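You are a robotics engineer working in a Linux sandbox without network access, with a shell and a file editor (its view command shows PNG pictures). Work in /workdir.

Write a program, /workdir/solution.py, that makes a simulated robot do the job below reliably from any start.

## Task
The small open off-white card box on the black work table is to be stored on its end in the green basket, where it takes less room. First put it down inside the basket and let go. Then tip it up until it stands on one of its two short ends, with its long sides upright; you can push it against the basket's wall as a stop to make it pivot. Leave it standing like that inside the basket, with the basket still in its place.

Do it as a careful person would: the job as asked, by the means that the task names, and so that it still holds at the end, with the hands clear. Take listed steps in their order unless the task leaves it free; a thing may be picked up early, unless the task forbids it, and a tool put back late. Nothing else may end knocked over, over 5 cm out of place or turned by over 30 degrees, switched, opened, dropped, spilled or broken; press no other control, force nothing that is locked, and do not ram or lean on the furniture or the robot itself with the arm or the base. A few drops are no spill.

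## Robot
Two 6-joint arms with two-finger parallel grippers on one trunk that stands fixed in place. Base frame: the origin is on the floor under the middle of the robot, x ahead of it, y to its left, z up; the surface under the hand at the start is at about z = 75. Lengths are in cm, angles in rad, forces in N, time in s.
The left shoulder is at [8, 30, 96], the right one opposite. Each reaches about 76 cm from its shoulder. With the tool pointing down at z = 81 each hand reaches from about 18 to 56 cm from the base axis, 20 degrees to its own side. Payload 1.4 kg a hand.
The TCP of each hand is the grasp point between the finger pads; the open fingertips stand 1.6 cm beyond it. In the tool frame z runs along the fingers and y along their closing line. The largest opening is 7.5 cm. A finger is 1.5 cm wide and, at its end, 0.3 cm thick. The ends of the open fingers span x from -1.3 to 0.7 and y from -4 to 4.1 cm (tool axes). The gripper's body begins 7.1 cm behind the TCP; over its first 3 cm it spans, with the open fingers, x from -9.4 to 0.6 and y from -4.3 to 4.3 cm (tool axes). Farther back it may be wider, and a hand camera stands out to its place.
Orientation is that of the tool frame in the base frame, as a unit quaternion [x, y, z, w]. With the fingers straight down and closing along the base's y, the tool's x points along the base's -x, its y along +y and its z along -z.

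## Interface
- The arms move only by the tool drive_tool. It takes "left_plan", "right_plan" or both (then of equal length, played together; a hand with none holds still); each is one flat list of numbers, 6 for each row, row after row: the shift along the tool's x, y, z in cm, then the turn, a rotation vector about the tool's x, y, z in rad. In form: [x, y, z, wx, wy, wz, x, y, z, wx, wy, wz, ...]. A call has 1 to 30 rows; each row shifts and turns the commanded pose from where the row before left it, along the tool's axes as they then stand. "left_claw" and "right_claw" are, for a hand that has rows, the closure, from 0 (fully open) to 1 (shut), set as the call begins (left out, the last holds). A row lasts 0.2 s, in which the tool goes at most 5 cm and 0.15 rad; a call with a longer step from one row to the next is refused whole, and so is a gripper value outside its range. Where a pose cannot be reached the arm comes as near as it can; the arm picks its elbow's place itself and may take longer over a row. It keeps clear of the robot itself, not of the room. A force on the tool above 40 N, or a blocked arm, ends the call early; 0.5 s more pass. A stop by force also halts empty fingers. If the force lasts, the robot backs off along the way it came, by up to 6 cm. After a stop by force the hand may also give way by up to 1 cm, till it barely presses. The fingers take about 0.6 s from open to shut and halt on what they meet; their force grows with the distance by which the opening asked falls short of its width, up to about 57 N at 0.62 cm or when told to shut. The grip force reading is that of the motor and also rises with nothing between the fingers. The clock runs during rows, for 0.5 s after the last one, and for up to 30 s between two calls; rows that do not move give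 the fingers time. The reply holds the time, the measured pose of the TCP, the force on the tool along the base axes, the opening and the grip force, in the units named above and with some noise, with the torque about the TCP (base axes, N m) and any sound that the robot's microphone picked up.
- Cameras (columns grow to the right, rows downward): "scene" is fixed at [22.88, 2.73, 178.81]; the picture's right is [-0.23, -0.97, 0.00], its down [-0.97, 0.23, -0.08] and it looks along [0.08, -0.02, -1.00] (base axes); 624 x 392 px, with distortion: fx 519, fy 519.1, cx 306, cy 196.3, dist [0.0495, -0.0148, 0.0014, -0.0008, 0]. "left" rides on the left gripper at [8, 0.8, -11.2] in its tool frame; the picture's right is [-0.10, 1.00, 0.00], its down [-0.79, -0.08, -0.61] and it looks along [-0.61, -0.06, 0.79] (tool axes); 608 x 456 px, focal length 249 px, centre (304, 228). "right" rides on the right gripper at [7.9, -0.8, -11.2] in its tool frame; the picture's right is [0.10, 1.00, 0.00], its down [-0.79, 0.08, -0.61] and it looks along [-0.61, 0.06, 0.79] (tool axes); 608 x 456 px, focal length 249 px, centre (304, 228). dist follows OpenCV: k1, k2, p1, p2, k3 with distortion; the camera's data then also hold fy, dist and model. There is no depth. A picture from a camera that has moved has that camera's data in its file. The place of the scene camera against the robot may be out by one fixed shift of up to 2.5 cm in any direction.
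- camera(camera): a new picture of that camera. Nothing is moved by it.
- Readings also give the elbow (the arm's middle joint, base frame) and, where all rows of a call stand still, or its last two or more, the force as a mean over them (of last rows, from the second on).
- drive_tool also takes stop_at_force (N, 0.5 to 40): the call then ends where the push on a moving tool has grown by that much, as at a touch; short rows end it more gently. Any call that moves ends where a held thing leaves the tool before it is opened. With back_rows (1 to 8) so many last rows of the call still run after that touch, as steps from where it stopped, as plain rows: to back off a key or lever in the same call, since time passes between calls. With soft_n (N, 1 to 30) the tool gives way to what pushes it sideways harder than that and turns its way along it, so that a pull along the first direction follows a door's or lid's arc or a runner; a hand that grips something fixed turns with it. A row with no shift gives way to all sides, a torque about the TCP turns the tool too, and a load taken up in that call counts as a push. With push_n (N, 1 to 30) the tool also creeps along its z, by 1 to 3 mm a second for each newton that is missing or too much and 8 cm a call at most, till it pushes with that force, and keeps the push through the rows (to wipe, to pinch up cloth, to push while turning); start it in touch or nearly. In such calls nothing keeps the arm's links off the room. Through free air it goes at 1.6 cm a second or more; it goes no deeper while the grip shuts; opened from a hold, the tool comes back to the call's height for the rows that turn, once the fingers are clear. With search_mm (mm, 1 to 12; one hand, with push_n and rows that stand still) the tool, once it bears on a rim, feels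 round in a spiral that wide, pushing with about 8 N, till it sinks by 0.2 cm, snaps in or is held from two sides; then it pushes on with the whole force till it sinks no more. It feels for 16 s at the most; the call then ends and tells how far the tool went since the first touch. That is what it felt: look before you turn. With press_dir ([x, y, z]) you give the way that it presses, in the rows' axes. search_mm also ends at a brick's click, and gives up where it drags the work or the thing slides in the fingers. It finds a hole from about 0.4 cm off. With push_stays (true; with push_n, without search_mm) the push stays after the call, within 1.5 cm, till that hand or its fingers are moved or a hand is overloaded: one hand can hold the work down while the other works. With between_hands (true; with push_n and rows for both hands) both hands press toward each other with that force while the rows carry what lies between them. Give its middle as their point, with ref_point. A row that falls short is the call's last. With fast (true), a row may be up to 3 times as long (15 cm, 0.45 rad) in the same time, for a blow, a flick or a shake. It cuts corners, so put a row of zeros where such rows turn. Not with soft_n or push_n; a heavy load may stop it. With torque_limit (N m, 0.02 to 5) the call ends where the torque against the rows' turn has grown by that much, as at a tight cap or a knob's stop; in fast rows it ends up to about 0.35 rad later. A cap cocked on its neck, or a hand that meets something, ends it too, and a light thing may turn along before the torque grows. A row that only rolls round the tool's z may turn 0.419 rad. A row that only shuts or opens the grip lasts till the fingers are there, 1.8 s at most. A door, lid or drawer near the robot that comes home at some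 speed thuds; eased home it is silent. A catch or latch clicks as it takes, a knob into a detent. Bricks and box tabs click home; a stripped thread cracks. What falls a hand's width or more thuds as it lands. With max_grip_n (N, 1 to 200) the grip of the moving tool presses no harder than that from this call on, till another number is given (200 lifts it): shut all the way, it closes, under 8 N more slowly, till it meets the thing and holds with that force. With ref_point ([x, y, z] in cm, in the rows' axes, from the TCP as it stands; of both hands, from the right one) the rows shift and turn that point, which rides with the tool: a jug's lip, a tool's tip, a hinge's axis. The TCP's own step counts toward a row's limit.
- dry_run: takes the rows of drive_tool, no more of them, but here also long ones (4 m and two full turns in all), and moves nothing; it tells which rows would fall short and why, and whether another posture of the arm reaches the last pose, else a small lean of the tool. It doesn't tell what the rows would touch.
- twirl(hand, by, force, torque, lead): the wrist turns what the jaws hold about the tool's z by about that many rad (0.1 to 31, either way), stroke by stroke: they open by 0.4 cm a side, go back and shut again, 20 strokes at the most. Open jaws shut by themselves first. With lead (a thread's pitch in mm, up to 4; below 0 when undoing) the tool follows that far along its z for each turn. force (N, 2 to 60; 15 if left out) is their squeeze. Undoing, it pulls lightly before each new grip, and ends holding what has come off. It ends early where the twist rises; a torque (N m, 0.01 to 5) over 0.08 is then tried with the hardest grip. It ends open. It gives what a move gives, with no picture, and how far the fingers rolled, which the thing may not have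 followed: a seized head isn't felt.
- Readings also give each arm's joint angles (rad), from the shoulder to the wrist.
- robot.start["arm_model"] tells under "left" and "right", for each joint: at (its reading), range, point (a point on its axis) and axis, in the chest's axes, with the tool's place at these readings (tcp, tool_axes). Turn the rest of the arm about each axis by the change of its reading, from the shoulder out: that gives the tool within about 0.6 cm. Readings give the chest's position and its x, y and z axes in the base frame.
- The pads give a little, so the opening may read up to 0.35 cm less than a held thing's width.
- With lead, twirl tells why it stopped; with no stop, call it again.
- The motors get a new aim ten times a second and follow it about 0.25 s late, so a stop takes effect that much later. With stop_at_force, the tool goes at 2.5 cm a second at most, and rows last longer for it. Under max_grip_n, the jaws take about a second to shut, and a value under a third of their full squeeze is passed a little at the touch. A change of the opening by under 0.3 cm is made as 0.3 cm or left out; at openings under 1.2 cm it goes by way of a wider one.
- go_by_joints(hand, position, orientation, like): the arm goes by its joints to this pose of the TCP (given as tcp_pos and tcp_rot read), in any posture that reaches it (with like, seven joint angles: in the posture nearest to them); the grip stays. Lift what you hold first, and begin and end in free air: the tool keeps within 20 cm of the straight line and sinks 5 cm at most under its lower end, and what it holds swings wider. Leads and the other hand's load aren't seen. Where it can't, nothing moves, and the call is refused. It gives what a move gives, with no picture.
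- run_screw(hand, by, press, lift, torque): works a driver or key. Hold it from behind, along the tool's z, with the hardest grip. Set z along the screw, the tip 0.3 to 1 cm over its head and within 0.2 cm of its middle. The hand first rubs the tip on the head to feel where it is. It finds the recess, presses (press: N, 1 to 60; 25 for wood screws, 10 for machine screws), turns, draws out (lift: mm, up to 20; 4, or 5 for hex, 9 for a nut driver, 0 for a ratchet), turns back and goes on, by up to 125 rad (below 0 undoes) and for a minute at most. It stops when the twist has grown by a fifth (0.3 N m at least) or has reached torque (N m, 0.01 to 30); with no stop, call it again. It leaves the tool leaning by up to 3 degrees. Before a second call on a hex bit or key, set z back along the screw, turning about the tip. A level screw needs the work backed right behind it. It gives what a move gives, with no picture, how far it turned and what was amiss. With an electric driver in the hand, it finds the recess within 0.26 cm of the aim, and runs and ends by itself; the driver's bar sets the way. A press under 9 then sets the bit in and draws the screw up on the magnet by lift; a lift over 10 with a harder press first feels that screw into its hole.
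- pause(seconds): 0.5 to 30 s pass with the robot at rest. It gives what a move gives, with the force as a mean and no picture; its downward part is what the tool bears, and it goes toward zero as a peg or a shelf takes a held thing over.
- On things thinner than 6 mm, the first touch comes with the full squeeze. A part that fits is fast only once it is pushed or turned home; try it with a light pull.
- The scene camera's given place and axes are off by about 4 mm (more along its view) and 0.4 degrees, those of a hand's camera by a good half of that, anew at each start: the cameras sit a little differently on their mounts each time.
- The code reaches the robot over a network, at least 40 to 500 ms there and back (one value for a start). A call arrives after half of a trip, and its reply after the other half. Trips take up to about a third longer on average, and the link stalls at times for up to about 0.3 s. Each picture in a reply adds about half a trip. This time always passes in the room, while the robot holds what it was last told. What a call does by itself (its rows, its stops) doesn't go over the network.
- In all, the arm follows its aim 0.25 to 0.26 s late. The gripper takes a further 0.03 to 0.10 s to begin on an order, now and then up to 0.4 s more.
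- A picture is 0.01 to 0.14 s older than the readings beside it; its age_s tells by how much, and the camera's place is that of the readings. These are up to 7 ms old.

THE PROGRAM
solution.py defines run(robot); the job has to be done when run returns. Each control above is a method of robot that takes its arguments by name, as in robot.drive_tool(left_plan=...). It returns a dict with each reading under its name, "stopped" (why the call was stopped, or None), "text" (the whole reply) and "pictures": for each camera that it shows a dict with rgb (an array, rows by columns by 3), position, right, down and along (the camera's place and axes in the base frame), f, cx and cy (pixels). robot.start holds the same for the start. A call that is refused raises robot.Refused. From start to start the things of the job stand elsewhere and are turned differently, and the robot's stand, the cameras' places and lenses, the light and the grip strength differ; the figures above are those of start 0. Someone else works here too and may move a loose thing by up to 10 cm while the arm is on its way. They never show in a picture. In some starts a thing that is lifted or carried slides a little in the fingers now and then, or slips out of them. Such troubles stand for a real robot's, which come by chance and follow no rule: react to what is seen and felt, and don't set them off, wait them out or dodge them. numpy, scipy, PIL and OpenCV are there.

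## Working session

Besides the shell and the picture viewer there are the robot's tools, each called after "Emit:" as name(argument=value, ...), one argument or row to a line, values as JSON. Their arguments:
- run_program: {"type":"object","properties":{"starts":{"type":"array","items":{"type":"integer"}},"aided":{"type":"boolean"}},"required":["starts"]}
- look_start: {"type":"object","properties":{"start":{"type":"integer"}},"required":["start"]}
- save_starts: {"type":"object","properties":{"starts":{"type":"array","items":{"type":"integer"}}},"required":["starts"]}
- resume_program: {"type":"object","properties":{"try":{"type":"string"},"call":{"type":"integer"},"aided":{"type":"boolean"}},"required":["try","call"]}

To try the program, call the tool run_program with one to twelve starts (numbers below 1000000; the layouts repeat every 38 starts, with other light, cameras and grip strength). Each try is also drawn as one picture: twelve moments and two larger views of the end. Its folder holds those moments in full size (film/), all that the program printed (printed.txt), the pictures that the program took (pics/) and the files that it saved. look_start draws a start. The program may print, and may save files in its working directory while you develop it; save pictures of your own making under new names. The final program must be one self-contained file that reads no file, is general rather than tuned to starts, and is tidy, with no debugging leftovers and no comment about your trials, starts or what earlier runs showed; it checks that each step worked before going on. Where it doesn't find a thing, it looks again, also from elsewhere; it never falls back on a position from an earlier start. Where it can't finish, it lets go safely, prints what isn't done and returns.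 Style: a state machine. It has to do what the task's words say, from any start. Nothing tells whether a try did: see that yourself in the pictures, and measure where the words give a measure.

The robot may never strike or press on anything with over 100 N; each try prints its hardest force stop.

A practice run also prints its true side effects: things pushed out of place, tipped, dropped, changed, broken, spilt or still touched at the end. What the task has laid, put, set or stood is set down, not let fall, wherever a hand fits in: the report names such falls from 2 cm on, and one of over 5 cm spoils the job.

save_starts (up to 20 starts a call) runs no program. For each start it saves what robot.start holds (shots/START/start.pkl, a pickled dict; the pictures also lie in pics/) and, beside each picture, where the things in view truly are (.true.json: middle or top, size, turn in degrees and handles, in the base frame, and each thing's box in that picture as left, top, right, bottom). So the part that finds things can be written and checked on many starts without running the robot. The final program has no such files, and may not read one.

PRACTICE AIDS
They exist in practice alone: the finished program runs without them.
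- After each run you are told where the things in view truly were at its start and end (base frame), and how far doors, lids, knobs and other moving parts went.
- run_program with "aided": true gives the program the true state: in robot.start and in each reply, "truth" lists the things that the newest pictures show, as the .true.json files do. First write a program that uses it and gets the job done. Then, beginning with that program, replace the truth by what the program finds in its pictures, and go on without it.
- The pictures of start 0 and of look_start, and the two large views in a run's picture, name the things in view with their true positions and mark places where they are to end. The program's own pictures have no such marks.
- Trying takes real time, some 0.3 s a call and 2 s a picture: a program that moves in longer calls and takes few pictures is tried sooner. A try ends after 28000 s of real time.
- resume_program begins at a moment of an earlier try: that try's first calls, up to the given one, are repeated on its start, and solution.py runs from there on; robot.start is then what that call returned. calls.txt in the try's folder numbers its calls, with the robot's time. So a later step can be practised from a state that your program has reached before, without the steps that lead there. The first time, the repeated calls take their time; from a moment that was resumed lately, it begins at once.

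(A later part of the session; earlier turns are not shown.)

View /workdir/runs/034_start221/film.png

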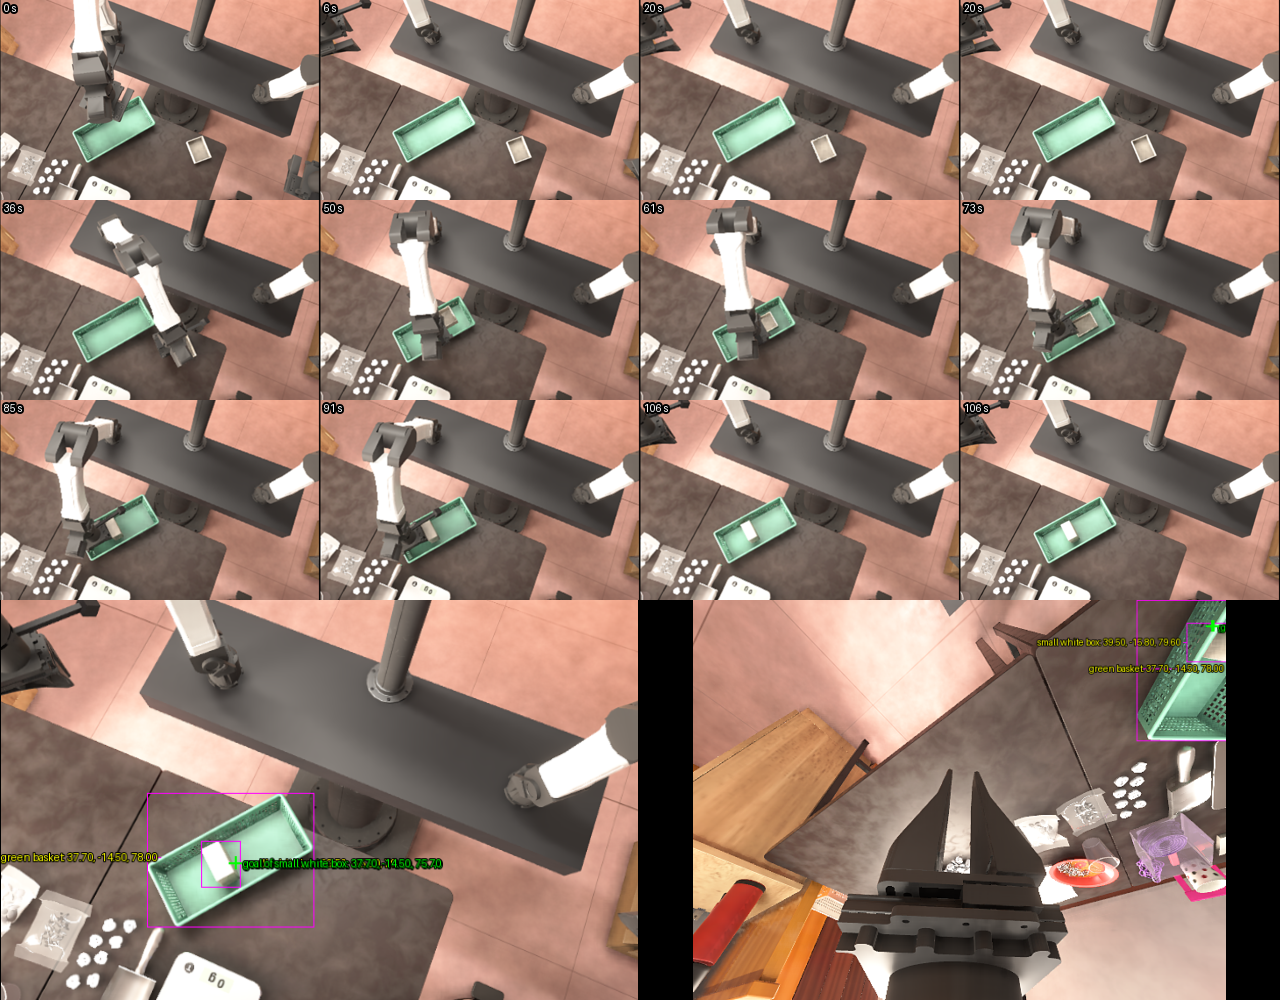

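Emit:
run_program(
  starts=[229,230,231,232,233,234,235,236,237,238,239,240],
)

```text
start 229: the program ran to its end; ended at 123 s after 60 calls; force stops 0; side effects: none; picture: runs/035_start229/film.png
truly, at the start (base frame, cm): small white box middle [48.8, 9.9, 76.7], turned -123.0 degrees; green basket top [42.6, -10.7, 75.4], turned -80.0 degrees; green basket middle [42.6, -10.7, 78.0], turned -80.0 degrees; bench scale tare button middle [63.4, -18.5, 76.9], slid to -0.0 (shut 0.0, open 0.2)
truly, at the end (base frame, cm): small white box middle [38.3, -12.5, 79.6], turned -75.0 degrees; green basket top [42.0, -11.2, 75.4], turned -79.0 degrees; green basket middle [42.0, -11.2, 78.0], turned -79.0 degrees
truly, parts that move: bench scale tare button slides from 0 (shut) to 2 (open) mm: -0 at the start, -0 to -0 on the way, -0 at the end; cord lock button slides from 0 (shut) to 4 (open) mm: -0 at the start, -0 to -0 on the way, -0 at the end
Done: the box stands on its end in the basket.

start 230: the program ran to its end; ended at 120 s after 58 calls; force stops 0; side effects: none; picture: runs/035_start230/film.png
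truly, at the start (base frame, cm): small white box middle [49.5, 23.1, 76.7], turned -12.0 degrees; green basket top [39.4, -11.1, 75.4], turned -21.0 degrees; green basket middle [39.4, -11.1, 78.0], turned -21.0 degrees; bench scale tare button middle [58.4, -13.5, 76.9], slid to -0.0 (shut 0.0, open 0.2); cord lock button middle [55.9, -27.1, 75.4], slid to -0.0 (shut 0.0, open 0.4); finished cord lock middle [56.4, -27.6, 75.4], turned -134.0 degrees; cord lock button middle [57.3, -31.2, 75.4], slid to -0.0 (shut 0.0, open 0.4); finished cord lock middle [57.8, -30.8, 75.4], turned -51.0 degrees; finished cord lock middle [59.6, -28.4, 75.4], turned 119.0 degrees; cord lock button middle [60.2, -28.1, 75.4], slid to -0.0 (shut 0.0, open 0.4); parts scoop middle [64.8, -21.2, 77.1], turned -180.0 degrees; finished cord lock middle [60.9, -31.8, 75.4], turned 81.0 degrees; bench scale middle [67.0, -8.0, 75.9], turned -90.0 degrees; cord lock button middle [62.8, -29.4, 75.4], slid to -0.0 (shut 0.0, open 0.4); finished cord lock middle [63.5, -29.4, 75.4], turned -86.0 degrees
truly, at the end (base frame, cm): small white box middle [39.7, -9.0, 79.6], turned -14.0 degrees; green basket top [39.9, -10.8, 75.4], turned -19.0 degrees; green basket middle [39.9, -10.8, 78.0], turned -19.0 degrees
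truly, parts that move: bench scale tare button slides from 0 (shut) to 2 (open) mm: -0 at the start, -0 to -0 on the way, -0 at the end; cord lock button slides from 0 (shut) to 4 (open) mm: -0 at the start, -0 to -0 on the way, -0 at the end; work lamp switch slides from 0 (shut) to 2 (open) mm: -0 at the start, -0 to -0 on the way, -0 at the end
Done: the box stands on its end in the basket.

start 231: the program ran to its end; ended at 200 s after 110 calls; force stops 0; side effects: none; picture: runs/035_start231/film.png
truly, at the start (base frame, cm): small white box middle [46.0, 16.3, 76.7], turned 10.0 degrees; green basket top [47.3, -21.6, 75.4], turned 18.0 degrees; green basket middle [47.3, -21.6, 78.0], turned 18.0 degrees; cord lock button middle [60.9, -22.1, 75.4], slid to -0.0 (shut 0.0, open 0.4); finished cord lock middle [61.4, -22.6, 75.4], turned -134.0 degrees; cord lock button middle [62.3, -26.3, 75.4], slid to -0.0 (shut 0.0, open 0.4); finished cord lock middle [62.8, -25.8, 75.4], turned -51.0 degrees; finished cord lock middle [64.6, -23.4, 75.4], turned 119.0 degrees; bench scale tare button middle [63.4, -8.5, 76.9], slid to -0.0 (shut 0.0, open 0.2); cord lock button middle [65.2, -23.1, 75.4], slid to -0.0 (shut 0.0, open 0.4); finished cord lock middle [65.8, -26.9, 75.4], turned 81.0 degrees; cord lock button middle [66.5, -27.0, 75.4], slid to -0.0 (shut 0.0, open 0.4); cord lock button middle [67.8, -24.4, 75.4], slid to -0.0 (shut 0.0, open 0.4); finished cord lock middle [68.5, -24.4, 75.4], turned -86.0 degrees; spring stock bag middle [67.2, -34.5, 76.1]; finished cord lock middle [69.6, -27.1, 75.4], turned 70.0 degrees
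truly, at the end (base frame, cm): small white box middle [48.3, -23.7, 79.6], turned -164.0 degrees; green basket top [47.8, -21.9, 75.4], turned 18.0 degrees; green basket middle [47.8, -21.9, 78.0], turned 18.0 degrees
truly, parts that move: cord lock button slides from 0 (shut) to 4 (open) mm: -0 at the start, -0 to -0 on the way, -0 at the end; bench scale tare button slides from 0 (shut) to 2 (open) mm: -0 at the start, -0 to -0 on the way, -0 at the end
Done: the box stands on its end in the basket.

start 232: the program ran to its end; ended at 103 s after 62 calls; force stops 0; side effects: none; picture: runs/035_start232/film.png
truly, at the start (base frame, cm): small white box middle [35.8, 8.6, 76.7], turned 95.0 degrees; green basket top [38.8, -17.8, 75.4], turned 29.0 degrees; green basket middle [38.8, -17.8, 78.0], turned 29.0 degrees; cord lock button middle [55.9, -27.1, 75.4], slid to -0.0 (shut 0.0, open 0.4); bench scale tare button middle [58.4, -13.5, 76.9], slid to -0.0 (shut 0.0, open 0.2); finished cord lock middle [56.4, -27.6, 75.4], turned -134.0 degrees; cord lock button middle [57.3, -31.2, 75.4], slid to -0.0 (shut 0.0, open 0.4); finished cord lock middle [57.8, -30.8, 75.4], turned -51.0 degrees; finished cord lock middle [59.6, -28.4, 75.4], turned 119.0 degrees; lid middle [64.0, 12.0, 80.9], turned -180.0 degrees; cord lock button middle [60.2, -28.1, 75.4], slid to -0.0 (shut 0.0, open 0.4); finished cord lock middle [60.9, -31.8, 75.4], turned 81.0 degrees; lidded box middle [64.0, 12.0, 78.0], turned -180.0 degrees; cord lock button middle [62.8, -29.4, 75.4], slid to -0.0 (shut 0.0, open 0.4); parts scoop middle [64.8, -21.2, 77.1], turned -180.0 degrees
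truly, at the end (base frame, cm): small white box middle [39.0, -15.2, 79.6], turned 32.0 degrees; green basket top [39.7, -17.0, 75.4], turned 28.0 degrees; green basket middle [39.7, -17.0, 78.0], turned 28.0 degrees
truly, parts that move: cord lock button slides from 0 (shut) to 4 (open) mm: -0 at the start, -0 to -0 on the way, -0 at the end; bench scale tare button slides from 0 (shut) to 2 (open) mm: -0 at the start, -0 to -0 on the way, -0 at the end
Done: the box stands on its end in the basket.

start 233: the program ran to its end; ended at 104 s after 59 calls; force stops 0; side effects: none; picture: runs/035_start233/film.png
truly, at the start (base frame, cm): small white box middle [49.9, 16.2, 76.7], turned 179.0 degrees; green basket top [36.1, -18.9, 75.4], turned -135.0 degrees; green basket middle [36.1, -18.9, 78.0], turned -135.0 degrees; bench scale tare button middle [58.4, -18.5, 76.9], slid to -0.0 (shut 0.0, open 0.2); cord lock button middle [55.9, -32.1, 75.4], slid to -0.0 (shut 0.0, open 0.4); finished cord lock middle [56.4, -32.6, 75.4], turned -134.0 degrees; cord lock button middle [57.3, -36.2, 75.4], slid to -0.0 (shut 0.0, open 0.4); finished cord lock middle [57.8, -35.8, 75.4], turned -51.0 degrees; finished cord lock middle [59.6, -33.4, 75.4], turned 119.0 degrees; cord lock button middle [60.2, -33.1, 75.4], slid to -0.0 (shut 0.0, open 0.4); parts scoop middle [64.8, -26.2, 77.1], turned -180.0 degrees
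truly, at the end (base frame, cm): small white box middle [36.0, -18.6, 79.6], turned -138.0 degrees; green basket top [35.7, -18.2, 75.4], turned -135.0 degrees; green basket middle [35.7, -18.2, 78.0], turned -135.0 degrees; cord lock button middle [57.3, -36.2, 75.4], slid to -0.0 (shut 0.0, open 0.4); cord lock button middle [55.9, -32.1, 75.4], slid to -0.0 (shut 0.0, open 0.4); finished cord lock middle [56.4, -32.6, 75.4], turned -134.0 degrees; finished cord lock middle [57.8, -35.8, 75.4], turned -51.0 degrees; finished cord lock middle [59.6, -33.4, 75.4], turned 119.0 degrees; spring stock bag middle [62.2, -44.5, 76.1]
truly, parts that move: bench scale tare button slides from 0 (shut) to 2 (open) mm: -0 at the start, -0 to -0 on the way, -0 at the end; cord lock button slides from 0 (shut) to 4 (open) mm: -0 at the start, -0 to -0 on the way, -0 at the end
Done: the box stands on its end in the basket.

start 234: the program ran to its end; ended at 111 s after 59 calls; force stops 0; side effects: none; picture: runs/035_start234/film.png
truly, at the start (base frame, cm): small white box middle [42.6, 11.6, 76.7], turned 63.0 degrees; green basket top [34.3, -12.1, 75.4], turned -170.0 degrees; green basket middle [34.3, -12.1, 78.0], turned -170.0 degrees; bench scale tare button middle [58.4, -13.5, 76.9], slid to -0.0 (shut 0.0, open 0.2)
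truly, at the end (base frame, cm): small white box middle [34.3, -11.7, 79.6], turned 12.0 degrees; green basket middle [34.3, -12.0, 78.0], turned -170.0 degrees
truly, parts that move: bench scale tare button slides from 0 (shut) to 2 (open) mm: -0 at the start, -0 to -0 on the way, -0 at the end; cord lock button slides from 0 (shut) to 4 (open) mm: -0 at the start, -0 to -0 on the way, -0 at the end
Done: the box stands on its end in the basket.

start 235: the program ran to its end; ended at 110 s after 58 calls; force stops 0; side effects: none; picture: runs/035_start235/film.png
truly, at the start (base frame, cm): small white box middle [34.6, 25.7, 76.7], turned 29.0 degrees; green basket top [38.0, -6.9, 75.4], turned 166.0 degrees; green basket middle [38.0, -6.9, 78.0], turned 166.0 degrees; lid middle [64.0, 17.0, 80.9], turned -180.0 degrees; bench scale tare button middle [58.4, -8.5, 76.9], slid to -0.0 (shut 0.0, open 0.2); cord lock button middle [55.9, -22.1, 75.4], slid to -0.0 (shut 0.0, open 0.4); lidded box middle [64.0, 17.0, 78.0], turned -180.0 degrees; finished cord lock middle [56.4, -22.6, 75.4], turned -134.0 degrees; cord lock button middle [57.3, -26.2, 75.4], slid to -0.0 (shut 0.0, open 0.4); finished cord lock middle [57.8, -25.8, 75.4], turned -51.0 degrees; finished cord lock middle [59.6, -23.4, 75.4], turned 119.0 degrees
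truly, at the end (base frame, cm): small white box middle [38.5, -7.3, 79.6], turned -11.0 degrees; green basket top [38.4, -7.3, 75.4], turned 166.0 degrees; green basket middle [38.4, -7.3, 78.0], turned 166.0 degrees; scorched reject shell middle [56.5, -62.0, 75.4], turned 125.0 degrees
truly, parts that move: bench scale tare button slides from 0 (shut) to 2 (open) mm: -0 at the start, -0 to -0 on the way, -0 at the end; cord lock button slides from 0 (shut) to 4 (open) mm: -0 at the start, -0 to -0 on the way, -0 at the end
Done: the box stands on its end in the basket.

start 236: the program ran to its end; ended at 102 s after 57 calls; force stops 0; side effects: none; picture: runs/035_start236/film.png
truly, at the start (base frame, cm): small white box middle [52.1, 17.2, 76.7], turned -160.0 degrees; green basket top [39.1, -12.0, 75.4], turned 167.0 degrees; green basket middle [39.1, -12.0, 78.0], turned 167.0 degrees; cord lock button middle [60.9, -22.1, 75.4], slid to -0.0 (shut 0.0, open 0.4); finished cord lock middle [61.4, -22.6, 75.4], turned -134.0 degrees; bench scale tare button middle [63.4, -8.5, 76.9], slid to -0.0 (shut 0.0, open 0.2); finished cord lock middle [62.8, -25.8, 75.4], turned -51.0 degrees; finished cord lock middle [64.6, -23.4, 75.4], turned 119.0 degrees
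truly, at the end (base frame, cm): small white box middle [40.0, -10.0, 79.6], turned 172.0 degrees; green basket top [39.5, -12.2, 75.4], turned 167.0 degrees; green basket middle [39.5, -12.2, 78.0], turned 167.0 degrees
truly, parts that move: cord lock button slides from 0 (shut) to 4 (open) mm: -0 at the start, -0 to -0 on the way, -0 at the end; bench scale tare button slides from 0 (shut) to 2 (open) mm: -0 at the start, -0 to -0 on the way, -0 at the end; work lamp switch slides from 0 (shut) to 2 (open) mm: -0 at the start, -0 to -0 on the way, -0 at the end
Done: the box stands on its end in the basket.

start 237: the program ran to its end; ended at 108 s after 63 calls; force stops 0; side effects: none; picture: runs/035_start237/film.png
truly, at the start (base frame, cm): small white box middle [54.2, 11.9, 76.7], turned -54.0 degrees; green basket top [42.0, -15.9, 75.4], turned -130.0 degrees; green basket middle [42.0, -15.9, 78.0], turned -130.0 degrees; cord lock button middle [60.9, -27.1, 75.4], slid to -0.0 (shut 0.0, open 0.4); finished cord lock middle [61.4, -27.6, 75.4], turned -134.0 degrees; bench scale tare button middle [63.4, -13.5, 76.9], slid to -0.0 (shut 0.0, open 0.2); finished cord lock middle [62.8, -30.8, 75.4], turned -51.0 degrees; finished cord lock middle [64.6, -28.4, 75.4], turned 119.0 degrees; cord lock button middle [65.2, -28.1, 75.4], slid to -0.0 (shut 0.0, open 0.4); finished cord lock middle [65.8, -31.9, 75.4], turned 81.0 degrees; cord lock button middle [66.5, -32.0, 75.4], slid to -0.0 (shut 0.0, open 0.4); cord lock button middle [67.8, -29.4, 75.4], slid to -0.0 (shut 0.0, open 0.4); finished cord lock middle [68.5, -29.4, 75.4], turned -86.0 degrees; parts scoop middle [69.8, -21.2, 77.1], turned 180.0 degrees
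truly, at the end (base frame, cm): small white box middle [41.8, -15.4, 79.6], turned -131.0 degrees; green basket top [42.5, -15.6, 75.4], turned -130.0 degrees; green basket middle [42.5, -15.6, 78.0], turned -130.0 degrees
truly, parts that move: cord lock button slides from 0 (shut) to 4 (open) mm: -0 at the start, -0 to -0 on the way, -0 at the end; bench scale tare button slides from 0 (shut) to 2 (open) mm: -0 at the start, -0 to -0 on the way, -0 at the end; work lamp switch slides from 0 (shut) to 2 (open) mm: -0 at the start, -0 to -0 on the way, -0 at the end
Done: the box stands on its end in the basket.

start 238: the program ran to its end; ended at 113 s after 62 calls; force stops 0; side effects: none; picture: runs/035_start238/film.png
truly, at the start (base frame, cm): small white box middle [49.8, 18.5, 76.7], turned -115.0 degrees; green basket top [44.3, -9.8, 75.4], turned -21.0 degrees; green basket middle [44.3, -9.8, 78.0], turned -21.0 degrees; bench scale tare button middle [63.4, -13.5, 76.9], slid to -0.0 (shut 0.0, open 0.2); cord lock button middle [60.9, -27.1, 75.4], slid to -0.0 (shut 0.0, open 0.4); finished cord lock middle [61.4, -27.6, 75.4], turned -134.0 degrees; finished cord lock middle [62.8, -30.8, 75.4], turned -51.0 degrees; finished cord lock middle [64.6, -28.4, 75.4], turned 119.0 degrees
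truly, at the end (base frame, cm): small white box middle [45.4, -8.4, 79.6], turned 158.0 degrees; green basket middle [44.6, -9.7, 78.0], turned -22.0 degrees
truly, parts that move: bench scale tare button slides from 0 (shut) to 2 (open) mm: -0 at the start, -0 to -0 on the way, -0 at the end; cord lock button slides from 0 (shut) to 4 (open) mm: -0 at the start, -0 to -0 on the way, -0 at the end
Done: the box stands on its end in the basket.

start 239: the program ran to its end; ended at 108 s after 57 calls; force stops 0; side effects: none; picture: runs/035_start239/film.png
truly, at the start (base frame, cm): small white box middle [31.0, 23.2, 76.7], turned 144.0 degrees; green basket top [31.9, -9.6, 75.4], turned -157.0 degrees; green basket middle [31.9, -9.6, 78.0], turned -157.0 degrees; lid middle [59.0, 17.0, 80.9], turned -180.0 degrees; bench scale tare button middle [53.4, -8.5, 76.9], slid to -0.0 (shut 0.0, open 0.2); lidded box middle [59.0, 17.0, 78.0], turned -180.0 degrees; cord lock button middle [50.9, -22.1, 75.4], slid to -0.0 (shut 0.0, open 0.4); finished cord lock middle [51.4, -22.6, 75.4], turned -134.0 degrees; finished cord lock middle [52.8, -25.8, 75.4], turned -51.0 degrees; finished cord lock middle [54.6, -23.4, 75.4], turned 119.0 degrees; bench scale middle [62.0, -3.0, 75.9], turned -90.0 degrees; parts scoop middle [59.8, -16.2, 77.1], turned 180.0 degrees; finished cord lock middle [55.8, -26.9, 75.4], turned 81.0 degrees; finished cord lock middle [58.5, -24.4, 75.4], turned -86.0 degrees
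truly, at the end (base frame, cm): small white box middle [33.0, -10.4, 79.6], turned 20.0 degrees; green basket top [32.5, -8.9, 75.4], turned -158.0 degrees; green basket middle [32.5, -8.9, 78.0], turned -158.0 degrees; shell stock bag middle [56.9, -45.2, 76.6]; cord lock button middle [52.3, -26.3, 75.4], slid to -0.0 (shut 0.0, open 0.4); spring stock bag middle [57.2, -34.5, 76.1]; plastic tub middle [60.5, -55.0, 79.3], turned 90.0 degrees; finished cord lock middle [52.8, -25.8, 75.4], turned -51.0 degrees; cord lock button middle [50.9, -22.1, 75.4], slid to -0.0 (shut 0.0, open 0.4); finished cord lock middle [51.4, -22.6, 75.4], turned -134.0 degrees
truly, parts that move: bench scale tare button slides from 0 (shut) to 2 (open) mm: -0 at the start, -0 to -0 on the way, -0 at the end; cord lock button slides from 0 (shut) to 4 (open) mm: -0 at the start, -0 to -0 on the way, -0 at the end
Done: the box stands on its end in the basket.

start 240: the program ran to its end; ended at 113 s after 57 calls; force stops 0; side effects: none; picture: runs/035_start240/film.png
truly, at the start (base frame, cm): small white box middle [46.3, 22.6, 76.7], turned -176.0 degrees; green basket top [36.8, 1.6, 75.4], turned 85.0 degrees; green basket middle [36.8, 1.6, 78.0], turned 85.0 degrees; lid middle [64.0, 17.0, 80.9], turned -180.0 degrees; bench scale tare button middle [58.4, -8.5, 76.9], slid to -0.0 (shut 0.0, open 0.2); lidded box middle [64.0, 17.0, 78.0], turned -180.0 degrees; cord lock button middle [55.9, -22.1, 75.4], slid to -0.0 (shut 0.0, open 0.4); finished cord lock middle [56.4, -22.6, 75.4], turned -134.0 degrees
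truly, at the end (base frame, cm): small white box middle [36.6, 2.1, 79.6], turned 81.0 degrees; green basket top [36.1, 2.4, 75.4], turned 85.0 degrees; green basket middle [36.1, 2.4, 78.0], turned 85.0 degrees; shell stock bag middle [61.9, -45.2, 76.6]
truly, parts that move: bench scale tare button slides from 0 (shut) to 2 (open) mm: -0 at the start, -0 to -0 on the way, -0 at the end; cord lock button slides from 0 (shut) to 4 (open) mm: -0 at the start, -0 to -0 on the way, -0 at the end
Done: the box stands on its end in the basket.
```

```bash
cd /workdir; md5sum solution.py dev/final_v2.py; wc -l solution.py; ls runs | tail -15
```

```text
552092b2f9eb11ccf307eebe9e6b22c6  solution.py
552092b2f9eb11ccf307eebe9e6b22c6  dev/final_v2.py
1084 solution.py
034_start226
034_start227
034_start228
035_start229
035_start230
035_start231
035_start232
035_start233
035_start234
035_start235
035_start236
035_start237
035_start238
035_start239
035_start240
```

Emit:
run_program(
  starts=[241,242,243,244,245,246,247],
)

```text
start 241: the program ran to its end; ended at 93 s after 56 calls; force stops 0; side effects: none; picture: runs/036_start241/film.png
truly, at the start (base frame, cm): small white box middle [33.8, 10.0, 76.7], turned 22.0 degrees; green basket top [39.6, -19.3, 75.4], turned 177.0 degrees; green basket middle [39.6, -19.3, 78.0], turned 177.0 degrees; bench scale tare button middle [53.4, -18.5, 76.9], slid to -0.0 (shut 0.0, open 0.2); finished cord lock middle [51.4, -32.6, 75.4], turned -134.0 degrees; finished cord lock middle [52.8, -35.8, 75.4], turned -51.0 degrees; finished cord lock middle [54.6, -33.4, 75.4], turned 119.0 degrees; lid middle [59.0, 7.0, 80.9], turned -180.0 degrees; finished cord lock middle [55.8, -36.9, 75.4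], turned 81.0 degrees; parts scoop middle [59.8, -26.2, 77.1], turned 180.0 degrees; finished cord lock middle [58.5, -34.4, 75.4], turned -86.0 degrees; lidded box middle [59.0, 7.0, 78.0], turned -180.0 degrees; finished cord lock middle [59.6, -37.1, 75.4], turned 70.0 degrees; bench scale middle [62.0, -13.0, 75.9], turned -90.0 degrees; finished cord lock middle [62.1, -33.6, 75.4], turned 19.0 degrees; spring stock bag middle [57.2, -44.5, 76.1]
truly, at the end (base frame, cm): small white box middle [40.7, -17.7, 79.6], turned 0.0 degrees; green basket top [40.0, -19.5, 75.4], turned 177.0 degrees; green basket middle [40.0, -19.5, 78.0], turned 177.0 degrees; cord lock button middle [52.3, -36.3, 75.4], slid to -0.0 (shut 0.0, open 0.4); cord lock button middle [50.9, -32.1, 75.4], slid to -0.0 (shut 0.0, open 0.4); finished cord lock middle [51.4, -32.6, 75.4], turned -134.0 degrees; finished cord lock middle [52.8, -35.8, 75.4], turned -51.0 degrees; spring stock bag middle [57.2, -44.5, 76.1]; finished cord lock middle [54.6, -33.4, 75.4], turned 119.0 degrees; finished cord lock middle [55.8, -36.9, 75.4], turned 81.0 degrees; shell stock bag middle [56.9, -55.2, 76.6]; cord lock button middle [55.2, -33.1, 75.4], slid to -0.0 (shut 0.0, open 0.4); cord lock button middle [56.5, -37.0, 75.4], slid to -0.0 (shut 0.0, open 0.4); cord lock button middle [57.8, -34.4, 75.4], slid to -0.0 (shut 0.0, open 0.4); finished cord lock middle [58.5, -34.4, 75.4], turned -86.0 degrees; finished cord lock middle [59.6, -37.1, 75.4], turned 70.0 degrees
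truly, parts that move: bench scale tare button slides from 0 (shut) to 2 (open) mm: -0 at the start, -0 to -0 on the way, -0 at the end; cord lock button slides from 0 (shut) to 4 (open) mm: -0 at the start, -0 to -0 on the way, -0 at the end
Done: the box stands on its end in the basket.

start 242: the program ran to its end; ended at 110 s after 62 calls; force stops 0; side effects: none; picture: runs/036_start242/film.png
truly, at the start (base frame, cm): small white box middle [39.7, 19.8, 76.7], turned 55.0 degrees; green basket top [37.8, -0.4, 75.4], turned 86.0 degrees; green basket middle [37.8, -0.4, 78.0], turned 86.0 degrees; bench scale tare button middle [58.4, -8.5, 76.9], slid to -0.0 (shut 0.0, open 0.2); cord lock button middle [55.9, -22.1, 75.4], slid to -0.0 (shut 0.0, open 0.4); finished cord lock middle [56.4, -22.6, 75.4], turned -134.0 degrees; cord lock button middle [57.3, -26.2, 75.4], slid to -0.0 (shut 0.0, open 0.4); finished cord lock middle [57.8, -25.8, 75.4], turned -51.0 degrees; finished cord lock middle [59.6, -23.4, 75.4], turned 119.0 degrees; cord lock button middle [60.2, -23.1, 75.4], slid to -0.0 (shut 0.0, open 0.4)
truly, at the end (base frame, cm): small white box middle [38.2, 0.4, 79.6], turned -99.0 degrees; green basket middle [36.4, 0.3, 78.0], turned 86.0 degrees
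truly, parts that move: bench scale tare button slides from 0 (shut) to 2 (open) mm: -0 at the start, -0 to -0 on the way, -0 at the end; cord lock button slides from 0 (shut) to 4 (open) mm: -0 at the start, -0 to -0 on the way, -0 at the end
Done: the box stands on its end in the basket.

start 243: the program ran to its end; ended at 103 s after 62 calls; force stops 0; side effects: none; picture: runs/036_start243/film.png
truly, at the start (base frame, cm): small white box middle [37.3, 14.8, 76.7], turned 9.0 degrees; green basket top [40.9, -13.1, 75.4], turned 19.0 degrees; green basket middle [40.9, -13.1, 78.0], turned 19.0 degrees; bench scale tare button middle [58.4, -13.5, 76.9], slid to -0.0 (shut 0.0, open 0.2); cord lock button middle [55.9, -27.1, 75.4], slid to -0.0 (shut 0.0, open 0.4); finished cord lock middle [56.4, -27.6, 75.4], turned -134.0 degrees; cord lock button middle [57.3, -31.2, 75.4], slid to -0.0 (shut 0.0, open 0.4); finished cord lock middle [57.8, -30.8, 75.4], turned -51.0 degrees; finished cord lock middle [59.6, -28.4, 75.4], turned 119.0 degrees; cord lock button middle [60.2, -28.1, 75.4], slid to -0.0 (shut 0.0, open 0.4); parts scoop middle [64.8, -21.2, 77.1], turned -180.0 degrees; finished cord lock middle [60.9, -31.8, 75.4], turned 81.0 degrees; cord lock button middle [62.8, -29.4, 75.4], slid to -0.0 (shut 0.0, open 0.4); cord lock button middle [61.5, -31.9, 75.4], slid to -0.0 (shut 0.0, open 0.4); finished cord lock middle [63.5, -29.4, 75.4], turned -86.0 degrees; bench scale middle [67.0, -8.0, 75.9], turned -90.0 degrees
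truly, at the end (base frame, cm): small white box middle [41.7, -15.0, 79.6], turned 18.0 degrees; green basket top [41.1, -13.0, 75.4], turned 19.0 degrees; green basket middle [41.1, -13.0, 78.0], turned 19.0 degrees; cord lock button middle [57.3, -31.2, 75.4], slid to -0.0 (shut 0.0, open 0.4)
truly, parts that move: bench scale tare button slides from 0 (shut) to 2 (open) mm: -0 at the start, -0 to -0 on the way, -0 at the end; cord lock button slides from 0 (shut) to 4 (open) mm: -0 at the start, -0 to -0 on the way, -0 at the end
Done: the box stands on its end in the basket.

start 244: the program ran to its end; ended at 108 s after 66 calls; force stops 0; side effects: none; picture: runs/036_start244/film.png
truly, at the start (base frame, cm): small white box middle [40.9, 12.9, 76.7], turned 109.0 degrees; green basket top [44.5, -13.0, 75.4], turned 8.0 degrees; green basket middle [44.5, -13.0, 78.0], turned 8.0 degrees; bench scale tare button middle [63.4, -13.5, 76.9], slid to -0.0 (shut 0.0, open 0.2); cord lock button middle [60.9, -27.1, 75.4], slid to -0.0 (shut 0.0, open 0.4); finished cord lock middle [61.4, -27.6, 75.4], turned -134.0 degrees; finished cord lock middle [62.8, -30.8, 75.4], turned -51.0 degrees
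truly, at the end (base frame, cm): small white box middle [47.0, -13.2, 79.6], turned -175.0 degrees; green basket top [45.6, -12.8, 75.4], turned 7.0 degrees; green basket middle [45.6, -12.8, 78.0], turned 7.0 degrees
truly, parts that move: bench scale tare button slides from 0 (shut) to 2 (open) mm: -0 at the start, -0 to -0 on the way, -0 at the end; cord lock button slides from 0 (shut) to 4 (open) mm: -0 at the start, -0 to -0 on the way, -0 at the end; work lamp switch slides from 0 (shut) to 2 (open) mm: -0 at the start, -0 to -0 on the way, -0 at the end
Done: the box stands on its end in the basket.

start 245: the program ran to its end; ended at 99 s after 60 calls; force stops 0; side effects: none; picture: runs/036_start245/film.png
truly, at the start (base frame, cm): small white box middle [33.7, 4.6, 76.7], turned -134.0 degrees; green basket top [28.4, -18.0, 75.4], turned -4.0 degrees; green basket middle [28.4, -18.0, 78.0], turned -4.0 degrees; cord lock button middle [50.9, -32.1, 75.4], slid to -0.0 (shut 0.0, open 0.4); finished cord lock middle [51.4, -32.6, 75.4], turned -134.0 degrees; cord lock button middle [52.3, -36.3, 75.4], slid to -0.0 (shut 0.0, open 0.4); finished cord lock middle [52.8, -35.8, 75.4], turned -51.0 degrees; finished cord lock middle [54.6, -33.4, 75.4], turned 119.0 degrees; finished cord lock middle [55.8, -36.9, 75.4], turned 81.0 degrees; bench scale tare button middle [53.4, -18.5, 76.9], slid to -0.0 (shut 0.0, open 0.2); cord lock button middle [57.8, -34.4, 75.4], slid to -0.0 (shut 0.0, open 0.4); spring stock bag middle [57.2, -44.5, 76.1]; finished cord lock middle [58.5, -34.4, 75.4], turned -86.0 degrees; finished cord lock middle [59.6, -37.1, 75.4], turned 70.0 degrees; lid middle [59.0, 7.0, 80.9], turned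 -180.0 degrees; parts scoop middle [59.8, -26.2, 77.1], turned 180.0 degrees
truly, at the end (base frame, cm): small white box middle [28.6, -16.2, 79.6], turned 176.0 degrees; green basket top [28.4, -17.9, 75.4], turned -4.0 degrees; green basket middle [28.4, -17.9, 78.0], turned -4.0 degrees; cord lock button middle [52.3, -36.3, 75.4], slid to -0.0 (shut 0.0, open 0.4); cord lock button middle [50.9, -32.1, 75.4], slid to -0.0 (shut 0.0, open 0.4); finished cord lock middle [51.4, -32.6, 75.4], turned -134.0 degrees; finished cord lock middle [52.8, -35.8, 75.4], turned -51.0 degrees; spring stock bag middle [57.2, -44.5, 76.1]; finished cord lock middle [54.6, -33.4, 75.4], turned 119.0 degrees; finished cord lock middle [55.8, -36.9, 75.4], turned 81.0 degrees; shell stock bag middle [56.9, -55.2, 76.6]; cord lock button middle [57.8, -34.4, 75.4], slid to -0.0 (shut 0.0, open 0.4); finished cord lock middle [58.5, -34.4, 75.4], turned -86.0 degrees; finished cord lock middle [59.6, -37.1, 75.4], turned 70.0 degrees
truly, parts that move: cord lock button slides from 0 (shut) to 4 (open) mm: -0 at the start, -0 to -0 on the way, -0 at the end; bench scale tare button slides from 0 (shut) to 2 (open) mm: -0 at the start, -0 to -0 on the way, -0 at the end
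Done: the box stands on its end in the basket.

start 246: the program ran to its end; ended at 112 s after 67 calls; force stops 0; side effects: none; picture: runs/036_start246/film.png
truly, at the start (base frame, cm): small white box middle [49.7, 18.2, 76.7], turned -155.0 degrees; green basket top [36.5, -12.1, 75.4], turned 40.0 degrees; green basket middle [36.5, -12.1, 78.0], turned 40.0 degrees; cord lock button middle [55.9, -22.1, 75.4], slid to -0.0 (shut 0.0, open 0.4); finished cord lock middle [56.4, -22.6, 75.4], turned -134.0 degrees; bench scale tare button middle [58.4, -8.5, 76.9], slid to -0.0 (shut 0.0, open 0.2); cord lock button middle [57.3, -26.2, 75.4], slid to -0.0 (shut 0.0, open 0.4); finished cord lock middle [57.8, -25.8, 75.4], turned -51.0 degrees; finished cord lock middle [59.6, -23.4, 75.4], turned 119.0 degrees; cord lock button middle [60.2, -23.1, 75.4], slid to -0.0 (shut 0.0, open 0.4); finished cord lock middle [60.9, -26.8, 75.4], turned 81.0 degrees; cord lock button middle [61.5, -26.9, 75.4], slid to -0.0 (shut 0.0, open 0.4); cord lock button middle [62.8, -24.4, 75.4], slid to -0.0 (shut 0.0, open 0.4); parts scoop middle [64.8, -16.2, 77.1], turned -180.0 degrees; finished cord lock middle [63.5, -24.4, 75.4], turned -86.0 degrees; finished cord lock middle [64.6, -27.1, 75.4], turned 70.0 degrees
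truly, at the end (base frame, cm): small white box middle [37.6, -12.9, 79.6], turned -143.0 degrees; green basket top [36.7, -11.7, 75.4], turned 39.0 degrees; green basket middle [36.7, -11.7, 78.0], turned 39.0 degrees
truly, parts that move: cord lock button slides from 0 (shut) to 4 (open) mm: -0 at the start, -0 to -0 on the way, -0 at the end; bench scale tare button slides from 0 (shut) to 2 (open) mm: -0 at the start, -0 to -0 on the way, -0 at the end; work lamp switch slides from 0 (shut) to 2 (open) mm: -0 at the start, -0 to -0 on the way, -0 at the end
Done: the box stands on its end in the basket.

start 247: the program ran to its end; ended at 100 s after 58 calls; force stops 0; side effects: none; picture: runs/036_start247/film.png
truly, at the start (base frame, cm): small white box middle [31.8, 17.1, 76.7], turned -26.0 degrees; green basket top [39.4, -9.4, 75.4], turned 16.0 degrees; green basket middle [39.4, -9.4, 78.0], turned 16.0 degrees; bench scale tare button middle [58.4, -8.5, 76.9], slid to -0.0 (shut 0.0, open 0.2); finished cord lock middle [56.4, -22.6, 75.4], turned -134.0 degrees; finished cord lock middle [57.8, -25.8, 75.4], turned -51.0 degrees; finished cord lock middle [59.6, -23.4, 75.4], turned 119.0 degrees; lid middle [64.0, 17.0, 80.9], turned -180.0 degrees; finished cord lock middle [60.8, -26.9, 75.4], turned 81.0 degrees; parts scoop middle [64.8, -16.2, 77.1], turned 180.0 degrees; lidded box middle [64.0, 17.0, 78.0], turned -180.0 degrees; finished cord lock middle [64.6, -27.1, 75.4], turned 70.0 degrees; bench scale middle [67.0, -3.0, 75.9], turned -90.0 degrees; spring stock bag middle [62.2, -34.5, 76.1]; finished cord lock middle [67.1, -23.6, 75.4], turned 19.0 degrees
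truly, at the end (base frame, cm): small white box middle [39.8, -9.1, 79.6], turned 12.0 degrees; green basket top [39.5, -8.3, 75.4], turned 15.0 degrees; green basket middle [39.5, -8.3, 78.0], turned 15.0 degrees; shell stock bag middle [61.9, -45.2, 76.6]
truly, parts that move: bench scale tare button slides from 0 (shut) to 2 (open) mm: -0 at the start, -0 to -0 on the way, -0 at the end; cord lock button slides from 0 (shut) to 4 (open) mm: -0 at the start, -0 to -0 on the way, -0 at the end
Done: the box stands on its end in the basket.
```

Emit:
run_program(
  starts=[248,249,250,251,252,253,254],
)

```text
start 248: the program ran to its end; ended at 109 s after 65 calls; force stops 0; side effects: none; picture: runs/037_start248/film.png
truly, at the start (base frame, cm): small white box middle [42.3, 17.7, 76.7], turned 59.0 degrees; green basket top [38.9, -18.8, 75.4], turned -179.0 degrees; green basket middle [38.9, -18.8, 78.0], turned -179.0 degrees; cord lock button middle [55.9, -27.1, 75.4], slid to -0.0 (shut 0.0, open 0.4); finished cord lock middle [56.4, -27.6, 75.4], turned -134.0 degrees; bench scale tare button middle [58.4, -13.5, 76.9], slid to -0.0 (shut 0.0, open 0.2); cord lock button middle [57.3, -31.3, 75.4], slid to -0.0 (shut 0.0, open 0.4); finished cord lock middle [57.8, -30.8, 75.4], turned -51.0 degrees; finished cord lock middle [59.6, -28.4, 75.4], turned 119.0 degrees; cord lock button middle [60.2, -28.1, 75.4], slid to -0.0 (shut 0.0, open 0.4); finished cord lock middle [60.8, -31.9, 75.4], turned 81.0 degrees; cord lock button middle [61.5, -32.0, 75.4], slid to -0.0 (shut 0.0, open 0.4); cord lock button middle [62.8, -29.4, 75.4], slid to -0.0 (shut 0.0, open 0.4); finished cord lock middle [63.5, -29.4, 75.4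], turned -86.0 degrees; parts scoop middle [64.8, -21.2, 77.1], turned 180.0 degrees; finished cord lock middle [64.6, -32.1, 75.4], turned 70.0 degrees
truly, at the end (base frame, cm): small white box middle [39.2, -18.1, 79.6], turned 1.0 degrees; green basket top [39.1, -18.9, 75.4], turned -179.0 degrees; green basket middle [39.1, -18.9, 78.0], turned -179.0 degrees
truly, parts that move: cord lock button slides from 0 (shut) to 4 (open) mm: -0 at the start, -0 to -0 on the way, -0 at the end; bench scale tare button slides from 0 (shut) to 2 (open) mm: -0 at the start, -0 to -0 on the way, -0 at the end
Done: the box stands on its end in the basket.

start 249: the program ran to its end; ended at 113 s after 66 calls; force stops 0; side effects: none; picture: runs/037_start249/film.png
truly, at the start (base frame, cm): small white box middle [31.1, 14.1, 76.7], turned -151.0 degrees; green basket top [44.0, -12.0, 75.4], turned -180.0 degrees; green basket middle [44.0, -12.0, 78.0], turned -180.0 degrees; bench scale tare button middle [58.4, -13.5, 76.9], slid to -0.0 (shut 0.0, open 0.2); finished cord lock middle [56.4, -27.6, 75.4], turned -134.0 degrees; finished cord lock middle [57.8, -30.8, 75.4], turned -51.0 degrees; finished cord lock middle [59.6, -28.4, 75.4], turned 119.0 degrees; lid middle [64.0, 12.0, 80.9], turned -180.0 degrees; finished cord lock middle [60.9, -31.8, 75.4], turned 81.0 degrees; parts scoop middle [64.8, -21.2, 77.1], turned -180.0 degrees; finished cord lock middle [63.5, -29.4, 75.4], turned -86.0 degrees; lidded box middle [64.0, 12.0, 78.0], turned -180.0 degrees
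truly, at the end (base frame, cm): small white box middle [47.5, -3.9, 79.6], turned 167.0 degrees; green basket middle [46.7, -4.1, 78.0], turned 180.0 degrees; cord lock button middle [57.3, -31.2, 75.4], slid to -0.0 (shut 0.0, open 0.4)
truly, parts that move: bench scale tare button slides from 0 (shut) to 2 (open) mm: -0 at the start, -0 to -0 on the way, -0 at the end; cord lock button slides from 0 (shut) to 4 (open) mm: -0 at the start, -0 to -0 on the way, -0 at the end
Not done: the box stands on its end in the basket, but the basket has left its place.

start 250: the program ran to its end; ended at 102 s after 58 calls; force stops 0; side effects: none; picture: runs/037_start250/film.png
truly, at the start (base frame, cm): small white box middle [41.6, 22.3, 76.7], turned -56.0 degrees; green basket top [49.1, -14.3, 75.4], turned -179.0 degrees; green basket middle [49.1, -14.3, 78.0], turned -179.0 degrees; bench scale tare button middle [63.4, -13.5, 76.9], slid to -0.0 (shut 0.0, open 0.2); cord lock button middle [60.9, -27.1, 75.4], slid to -0.0 (shut 0.0, open 0.4); finished cord lock middle [61.4, -27.6, 75.4], turned -134.0 degrees
truly, at the end (base frame, cm): small white box middle [50.2, -13.7, 79.6], turned 9.0 degrees; green basket top [49.7, -14.0, 75.4], turned -179.0 degrees; green basket middle [49.7, -14.0, 78.0], turned -179.0 degrees
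truly, parts that move: bench scale tare button slides from 0 (shut) to 2 (open) mm: -0 at the start, -0 to -0 on the way, -0 at the end; cord lock button slides from 0 (shut) to 4 (open) mm: -0 at the start, -0 to -0 on the way, -0 at the end
Done: the box stands on its end in the basket.

start 251: the program ran to its end; ended at 108 s after 56 calls; force stops 0; side effects: none; picture: runs/037_start251/film.png
truly, at the start (base frame, cm): small white box middle [39.6, 11.8, 76.7], turned 37.0 degrees; green basket top [39.5, -20.0, 75.4], turned 19.0 degrees; green basket middle [39.5, -20.0, 78.0], turned 19.0 degrees; cord lock button middle [55.9, -32.1, 75.4], slid to -0.0 (shut 0.0, open 0.4); finished cord lock middle [56.4, -32.6, 75.4], turned -134.0 degrees; bench scale tare button middle [58.4, -18.5, 76.9], slid to -0.0 (shut 0.0, open 0.2); cord lock button middle [57.3, -36.2, 75.4], slid to -0.0 (shut 0.0, open 0.4); finished cord lock middle [57.8, -35.8, 75.4], turned -51.0 degrees; finished cord lock middle [59.6, -33.4, 75.4], turned 119.0 degrees; finished cord lock middle [60.9, -36.8, 75.4], turned 81.0 degrees; parts scoop middle [64.8, -26.2, 77.1], turned -180.0 degrees; finished cord lock middle [63.5, -34.4, 75.4], turned -86.0 degrees; finished cord lock middle [64.6, -37.1, 75.4], turned 70.0 degrees
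truly, at the end (base frame, cm): small white box middle [39.8, -18.0, 79.6], turned 21.0 degrees; green basket top [39.9, -19.9, 75.4], turned 19.0 degrees; green basket middle [39.9, -19.9, 78.0], turned 19.0 degrees; cord lock button middle [57.3, -36.2, 75.4], slid to -0.0 (shut 0.0, open 0.4); cord lock button middle [55.9, -32.1, 75.4], slid to -0.0 (shut 0.0, open 0.4); finished cord lock middle [56.4, -32.6, 75.4], turned -134.0 degrees; finished cord lock middle [57.8, -35.8, 75.4], turned -51.0 degrees
truly, parts that move: cord lock button slides from 0 (shut) to 4 (open) mm: -0 at the start, -0 to -0 on the way, -0 at the end; bench scale tare button slides from 0 (shut) to 2 (open) mm: -0 at the start, -0 to -0 on the way, -0 at the end
Done: the box stands on its end in the basket.

start 252: the program ran to its end; ended at 102 s after 64 calls; force stops 0; side effects: none; picture: runs/037_start252/film.png
truly, at the start (base frame, cm): small white box middle [38.5, 13.1, 76.7], turned -95.0 degrees; green basket top [35.3, -21.0, 75.4], turned -4.0 degrees; green basket middle [35.3, -21.0, 78.0], turned -4.0 degrees; bench scale tare button middle [58.4, -18.5, 76.9], slid to -0.0 (shut 0.0, open 0.2); cord lock button middle [55.9, -32.1, 75.4], slid to -0.0 (shut 0.0, open 0.4); finished cord lock middle [56.4, -32.6, 75.4], turned -134.0 degrees; cord lock button middle [57.3, -36.2, 75.4], slid to -0.0 (shut 0.0, open 0.4); finished cord lock middle [57.8, -35.8, 75.4], turned -51.0 degrees; finished cord lock middle [59.6, -33.4, 75.4], turned 119.0 degrees; cord lock button middle [60.2, -33.1, 75.4], slid to -0.0 (shut 0.0, open 0.4); parts scoop middle [64.8, -26.2, 77.1], turned -180.0 degrees; finished cord lock middle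 [60.9, -36.8, 75.4], turned 81.0 degrees
truly, at the end (base frame, cm): small white box middle [36.4, -18.6, 79.6], turned 177.0 degrees; green basket top [35.9, -20.5, 75.4], turned -4.0 degrees; green basket middle [35.9, -20.5, 78.0], turned -4.0 degrees; cord lock button middle [57.3, -36.2, 75.4], slid to -0.0 (shut 0.0, open 0.4); cord lock button middle [55.9, -32.1, 75.4], slid to -0.0 (shut 0.0, open 0.4); finished cord lock middle [56.4, -32.6, 75.4], turned -134.0 degrees; finished cord lock middle [57.8, -35.8, 75.4], turned -51.0 degrees
truly, parts that move: bench scale tare button slides from 0 (shut) to 2 (open) mm: -0 at the start, -0 to -0 on the way, -0 at the end; cord lock button slides from 0 (shut) to 4 (open) mm: -0 at the start, -0 to -0 on the way, -0 at the end
Done: the box stands on its end in the basket.

start 253: the program ran to its end; ended at 99 s after 59 calls; force stops 0; side effects: none; picture: runs/037_start253/film.png
truly, at the start (base frame, cm): small white box middle [43.9, 13.1, 76.7], turned -173.0 degrees; green basket top [42.6, -23.4, 75.4], turned 158.0 degrees; green basket middle [42.6, -23.4, 78.0], turned 158.0 degrees; bench scale tare button middle [63.4, -18.5, 76.9], slid to -0.0 (shut 0.0, open 0.2)
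truly, at the end (base frame, cm): small white box middle [43.6, -22.1, 79.6], turned 158.0 degrees; green basket top [42.8, -23.4, 75.4], turned 158.0 degrees; green basket middle [42.8, -23.4, 78.0], turned 158.0 degrees
truly, parts that move: bench scale tare button slides from 0 (shut) to 2 (open) mm: -0 at the start, -0 to -0 on the way, -0 at the end; cord lock button slides from 0 (shut) to 4 (open) mm: -0 at the start, -0 to -0 on the way, -0 at the end
Done: the box stands on its end in the basket.

start 254: the program ran to its end; ended at 112 s after 60 calls; force stops 0; side effects: none; picture: runs/037_start254/film.png
truly, at the start (base frame, cm): small white box middle [37.1, 17.2, 76.7], turned -165.0 degrees; green basket top [39.2, -13.0, 75.4], turned 6.0 degrees; green basket middle [39.2, -13.0, 78.0], turned 6.0 degrees; bench scale tare button middle [63.4, -13.5, 76.9], slid to -0.0 (shut 0.0, open 0.2); lid middle [69.0, 12.0, 80.9], turned -180.0 degrees; finished cord lock middle [61.4, -27.6, 75.4], turned -134.0 degrees; lidded box middle [69.0, 12.0, 78.0], turned -180.0 degrees; finished cord lock middle [62.8, -30.8, 75.4], turned -51.0 degrees
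truly, at the end (base frame, cm): small white box middle [39.5, -14.9, 79.6], turned -173.0 degrees; green basket top [39.2, -13.0, 75.4], turned 6.0 degrees; green basket middle [39.2, -13.0, 78.0], turned 6.0 degrees
truly, parts that move: bench scale tare button slides from 0 (shut) to 2 (open) mm: -0 at the start, -0 to -0 on the way, -0 at the end; cord lock button slides from 0 (shut) to 4 (open) mm: -0 at the start, -0 to -0 on the way, -0 at the end
Done: the box stands on its end in the basket.
```

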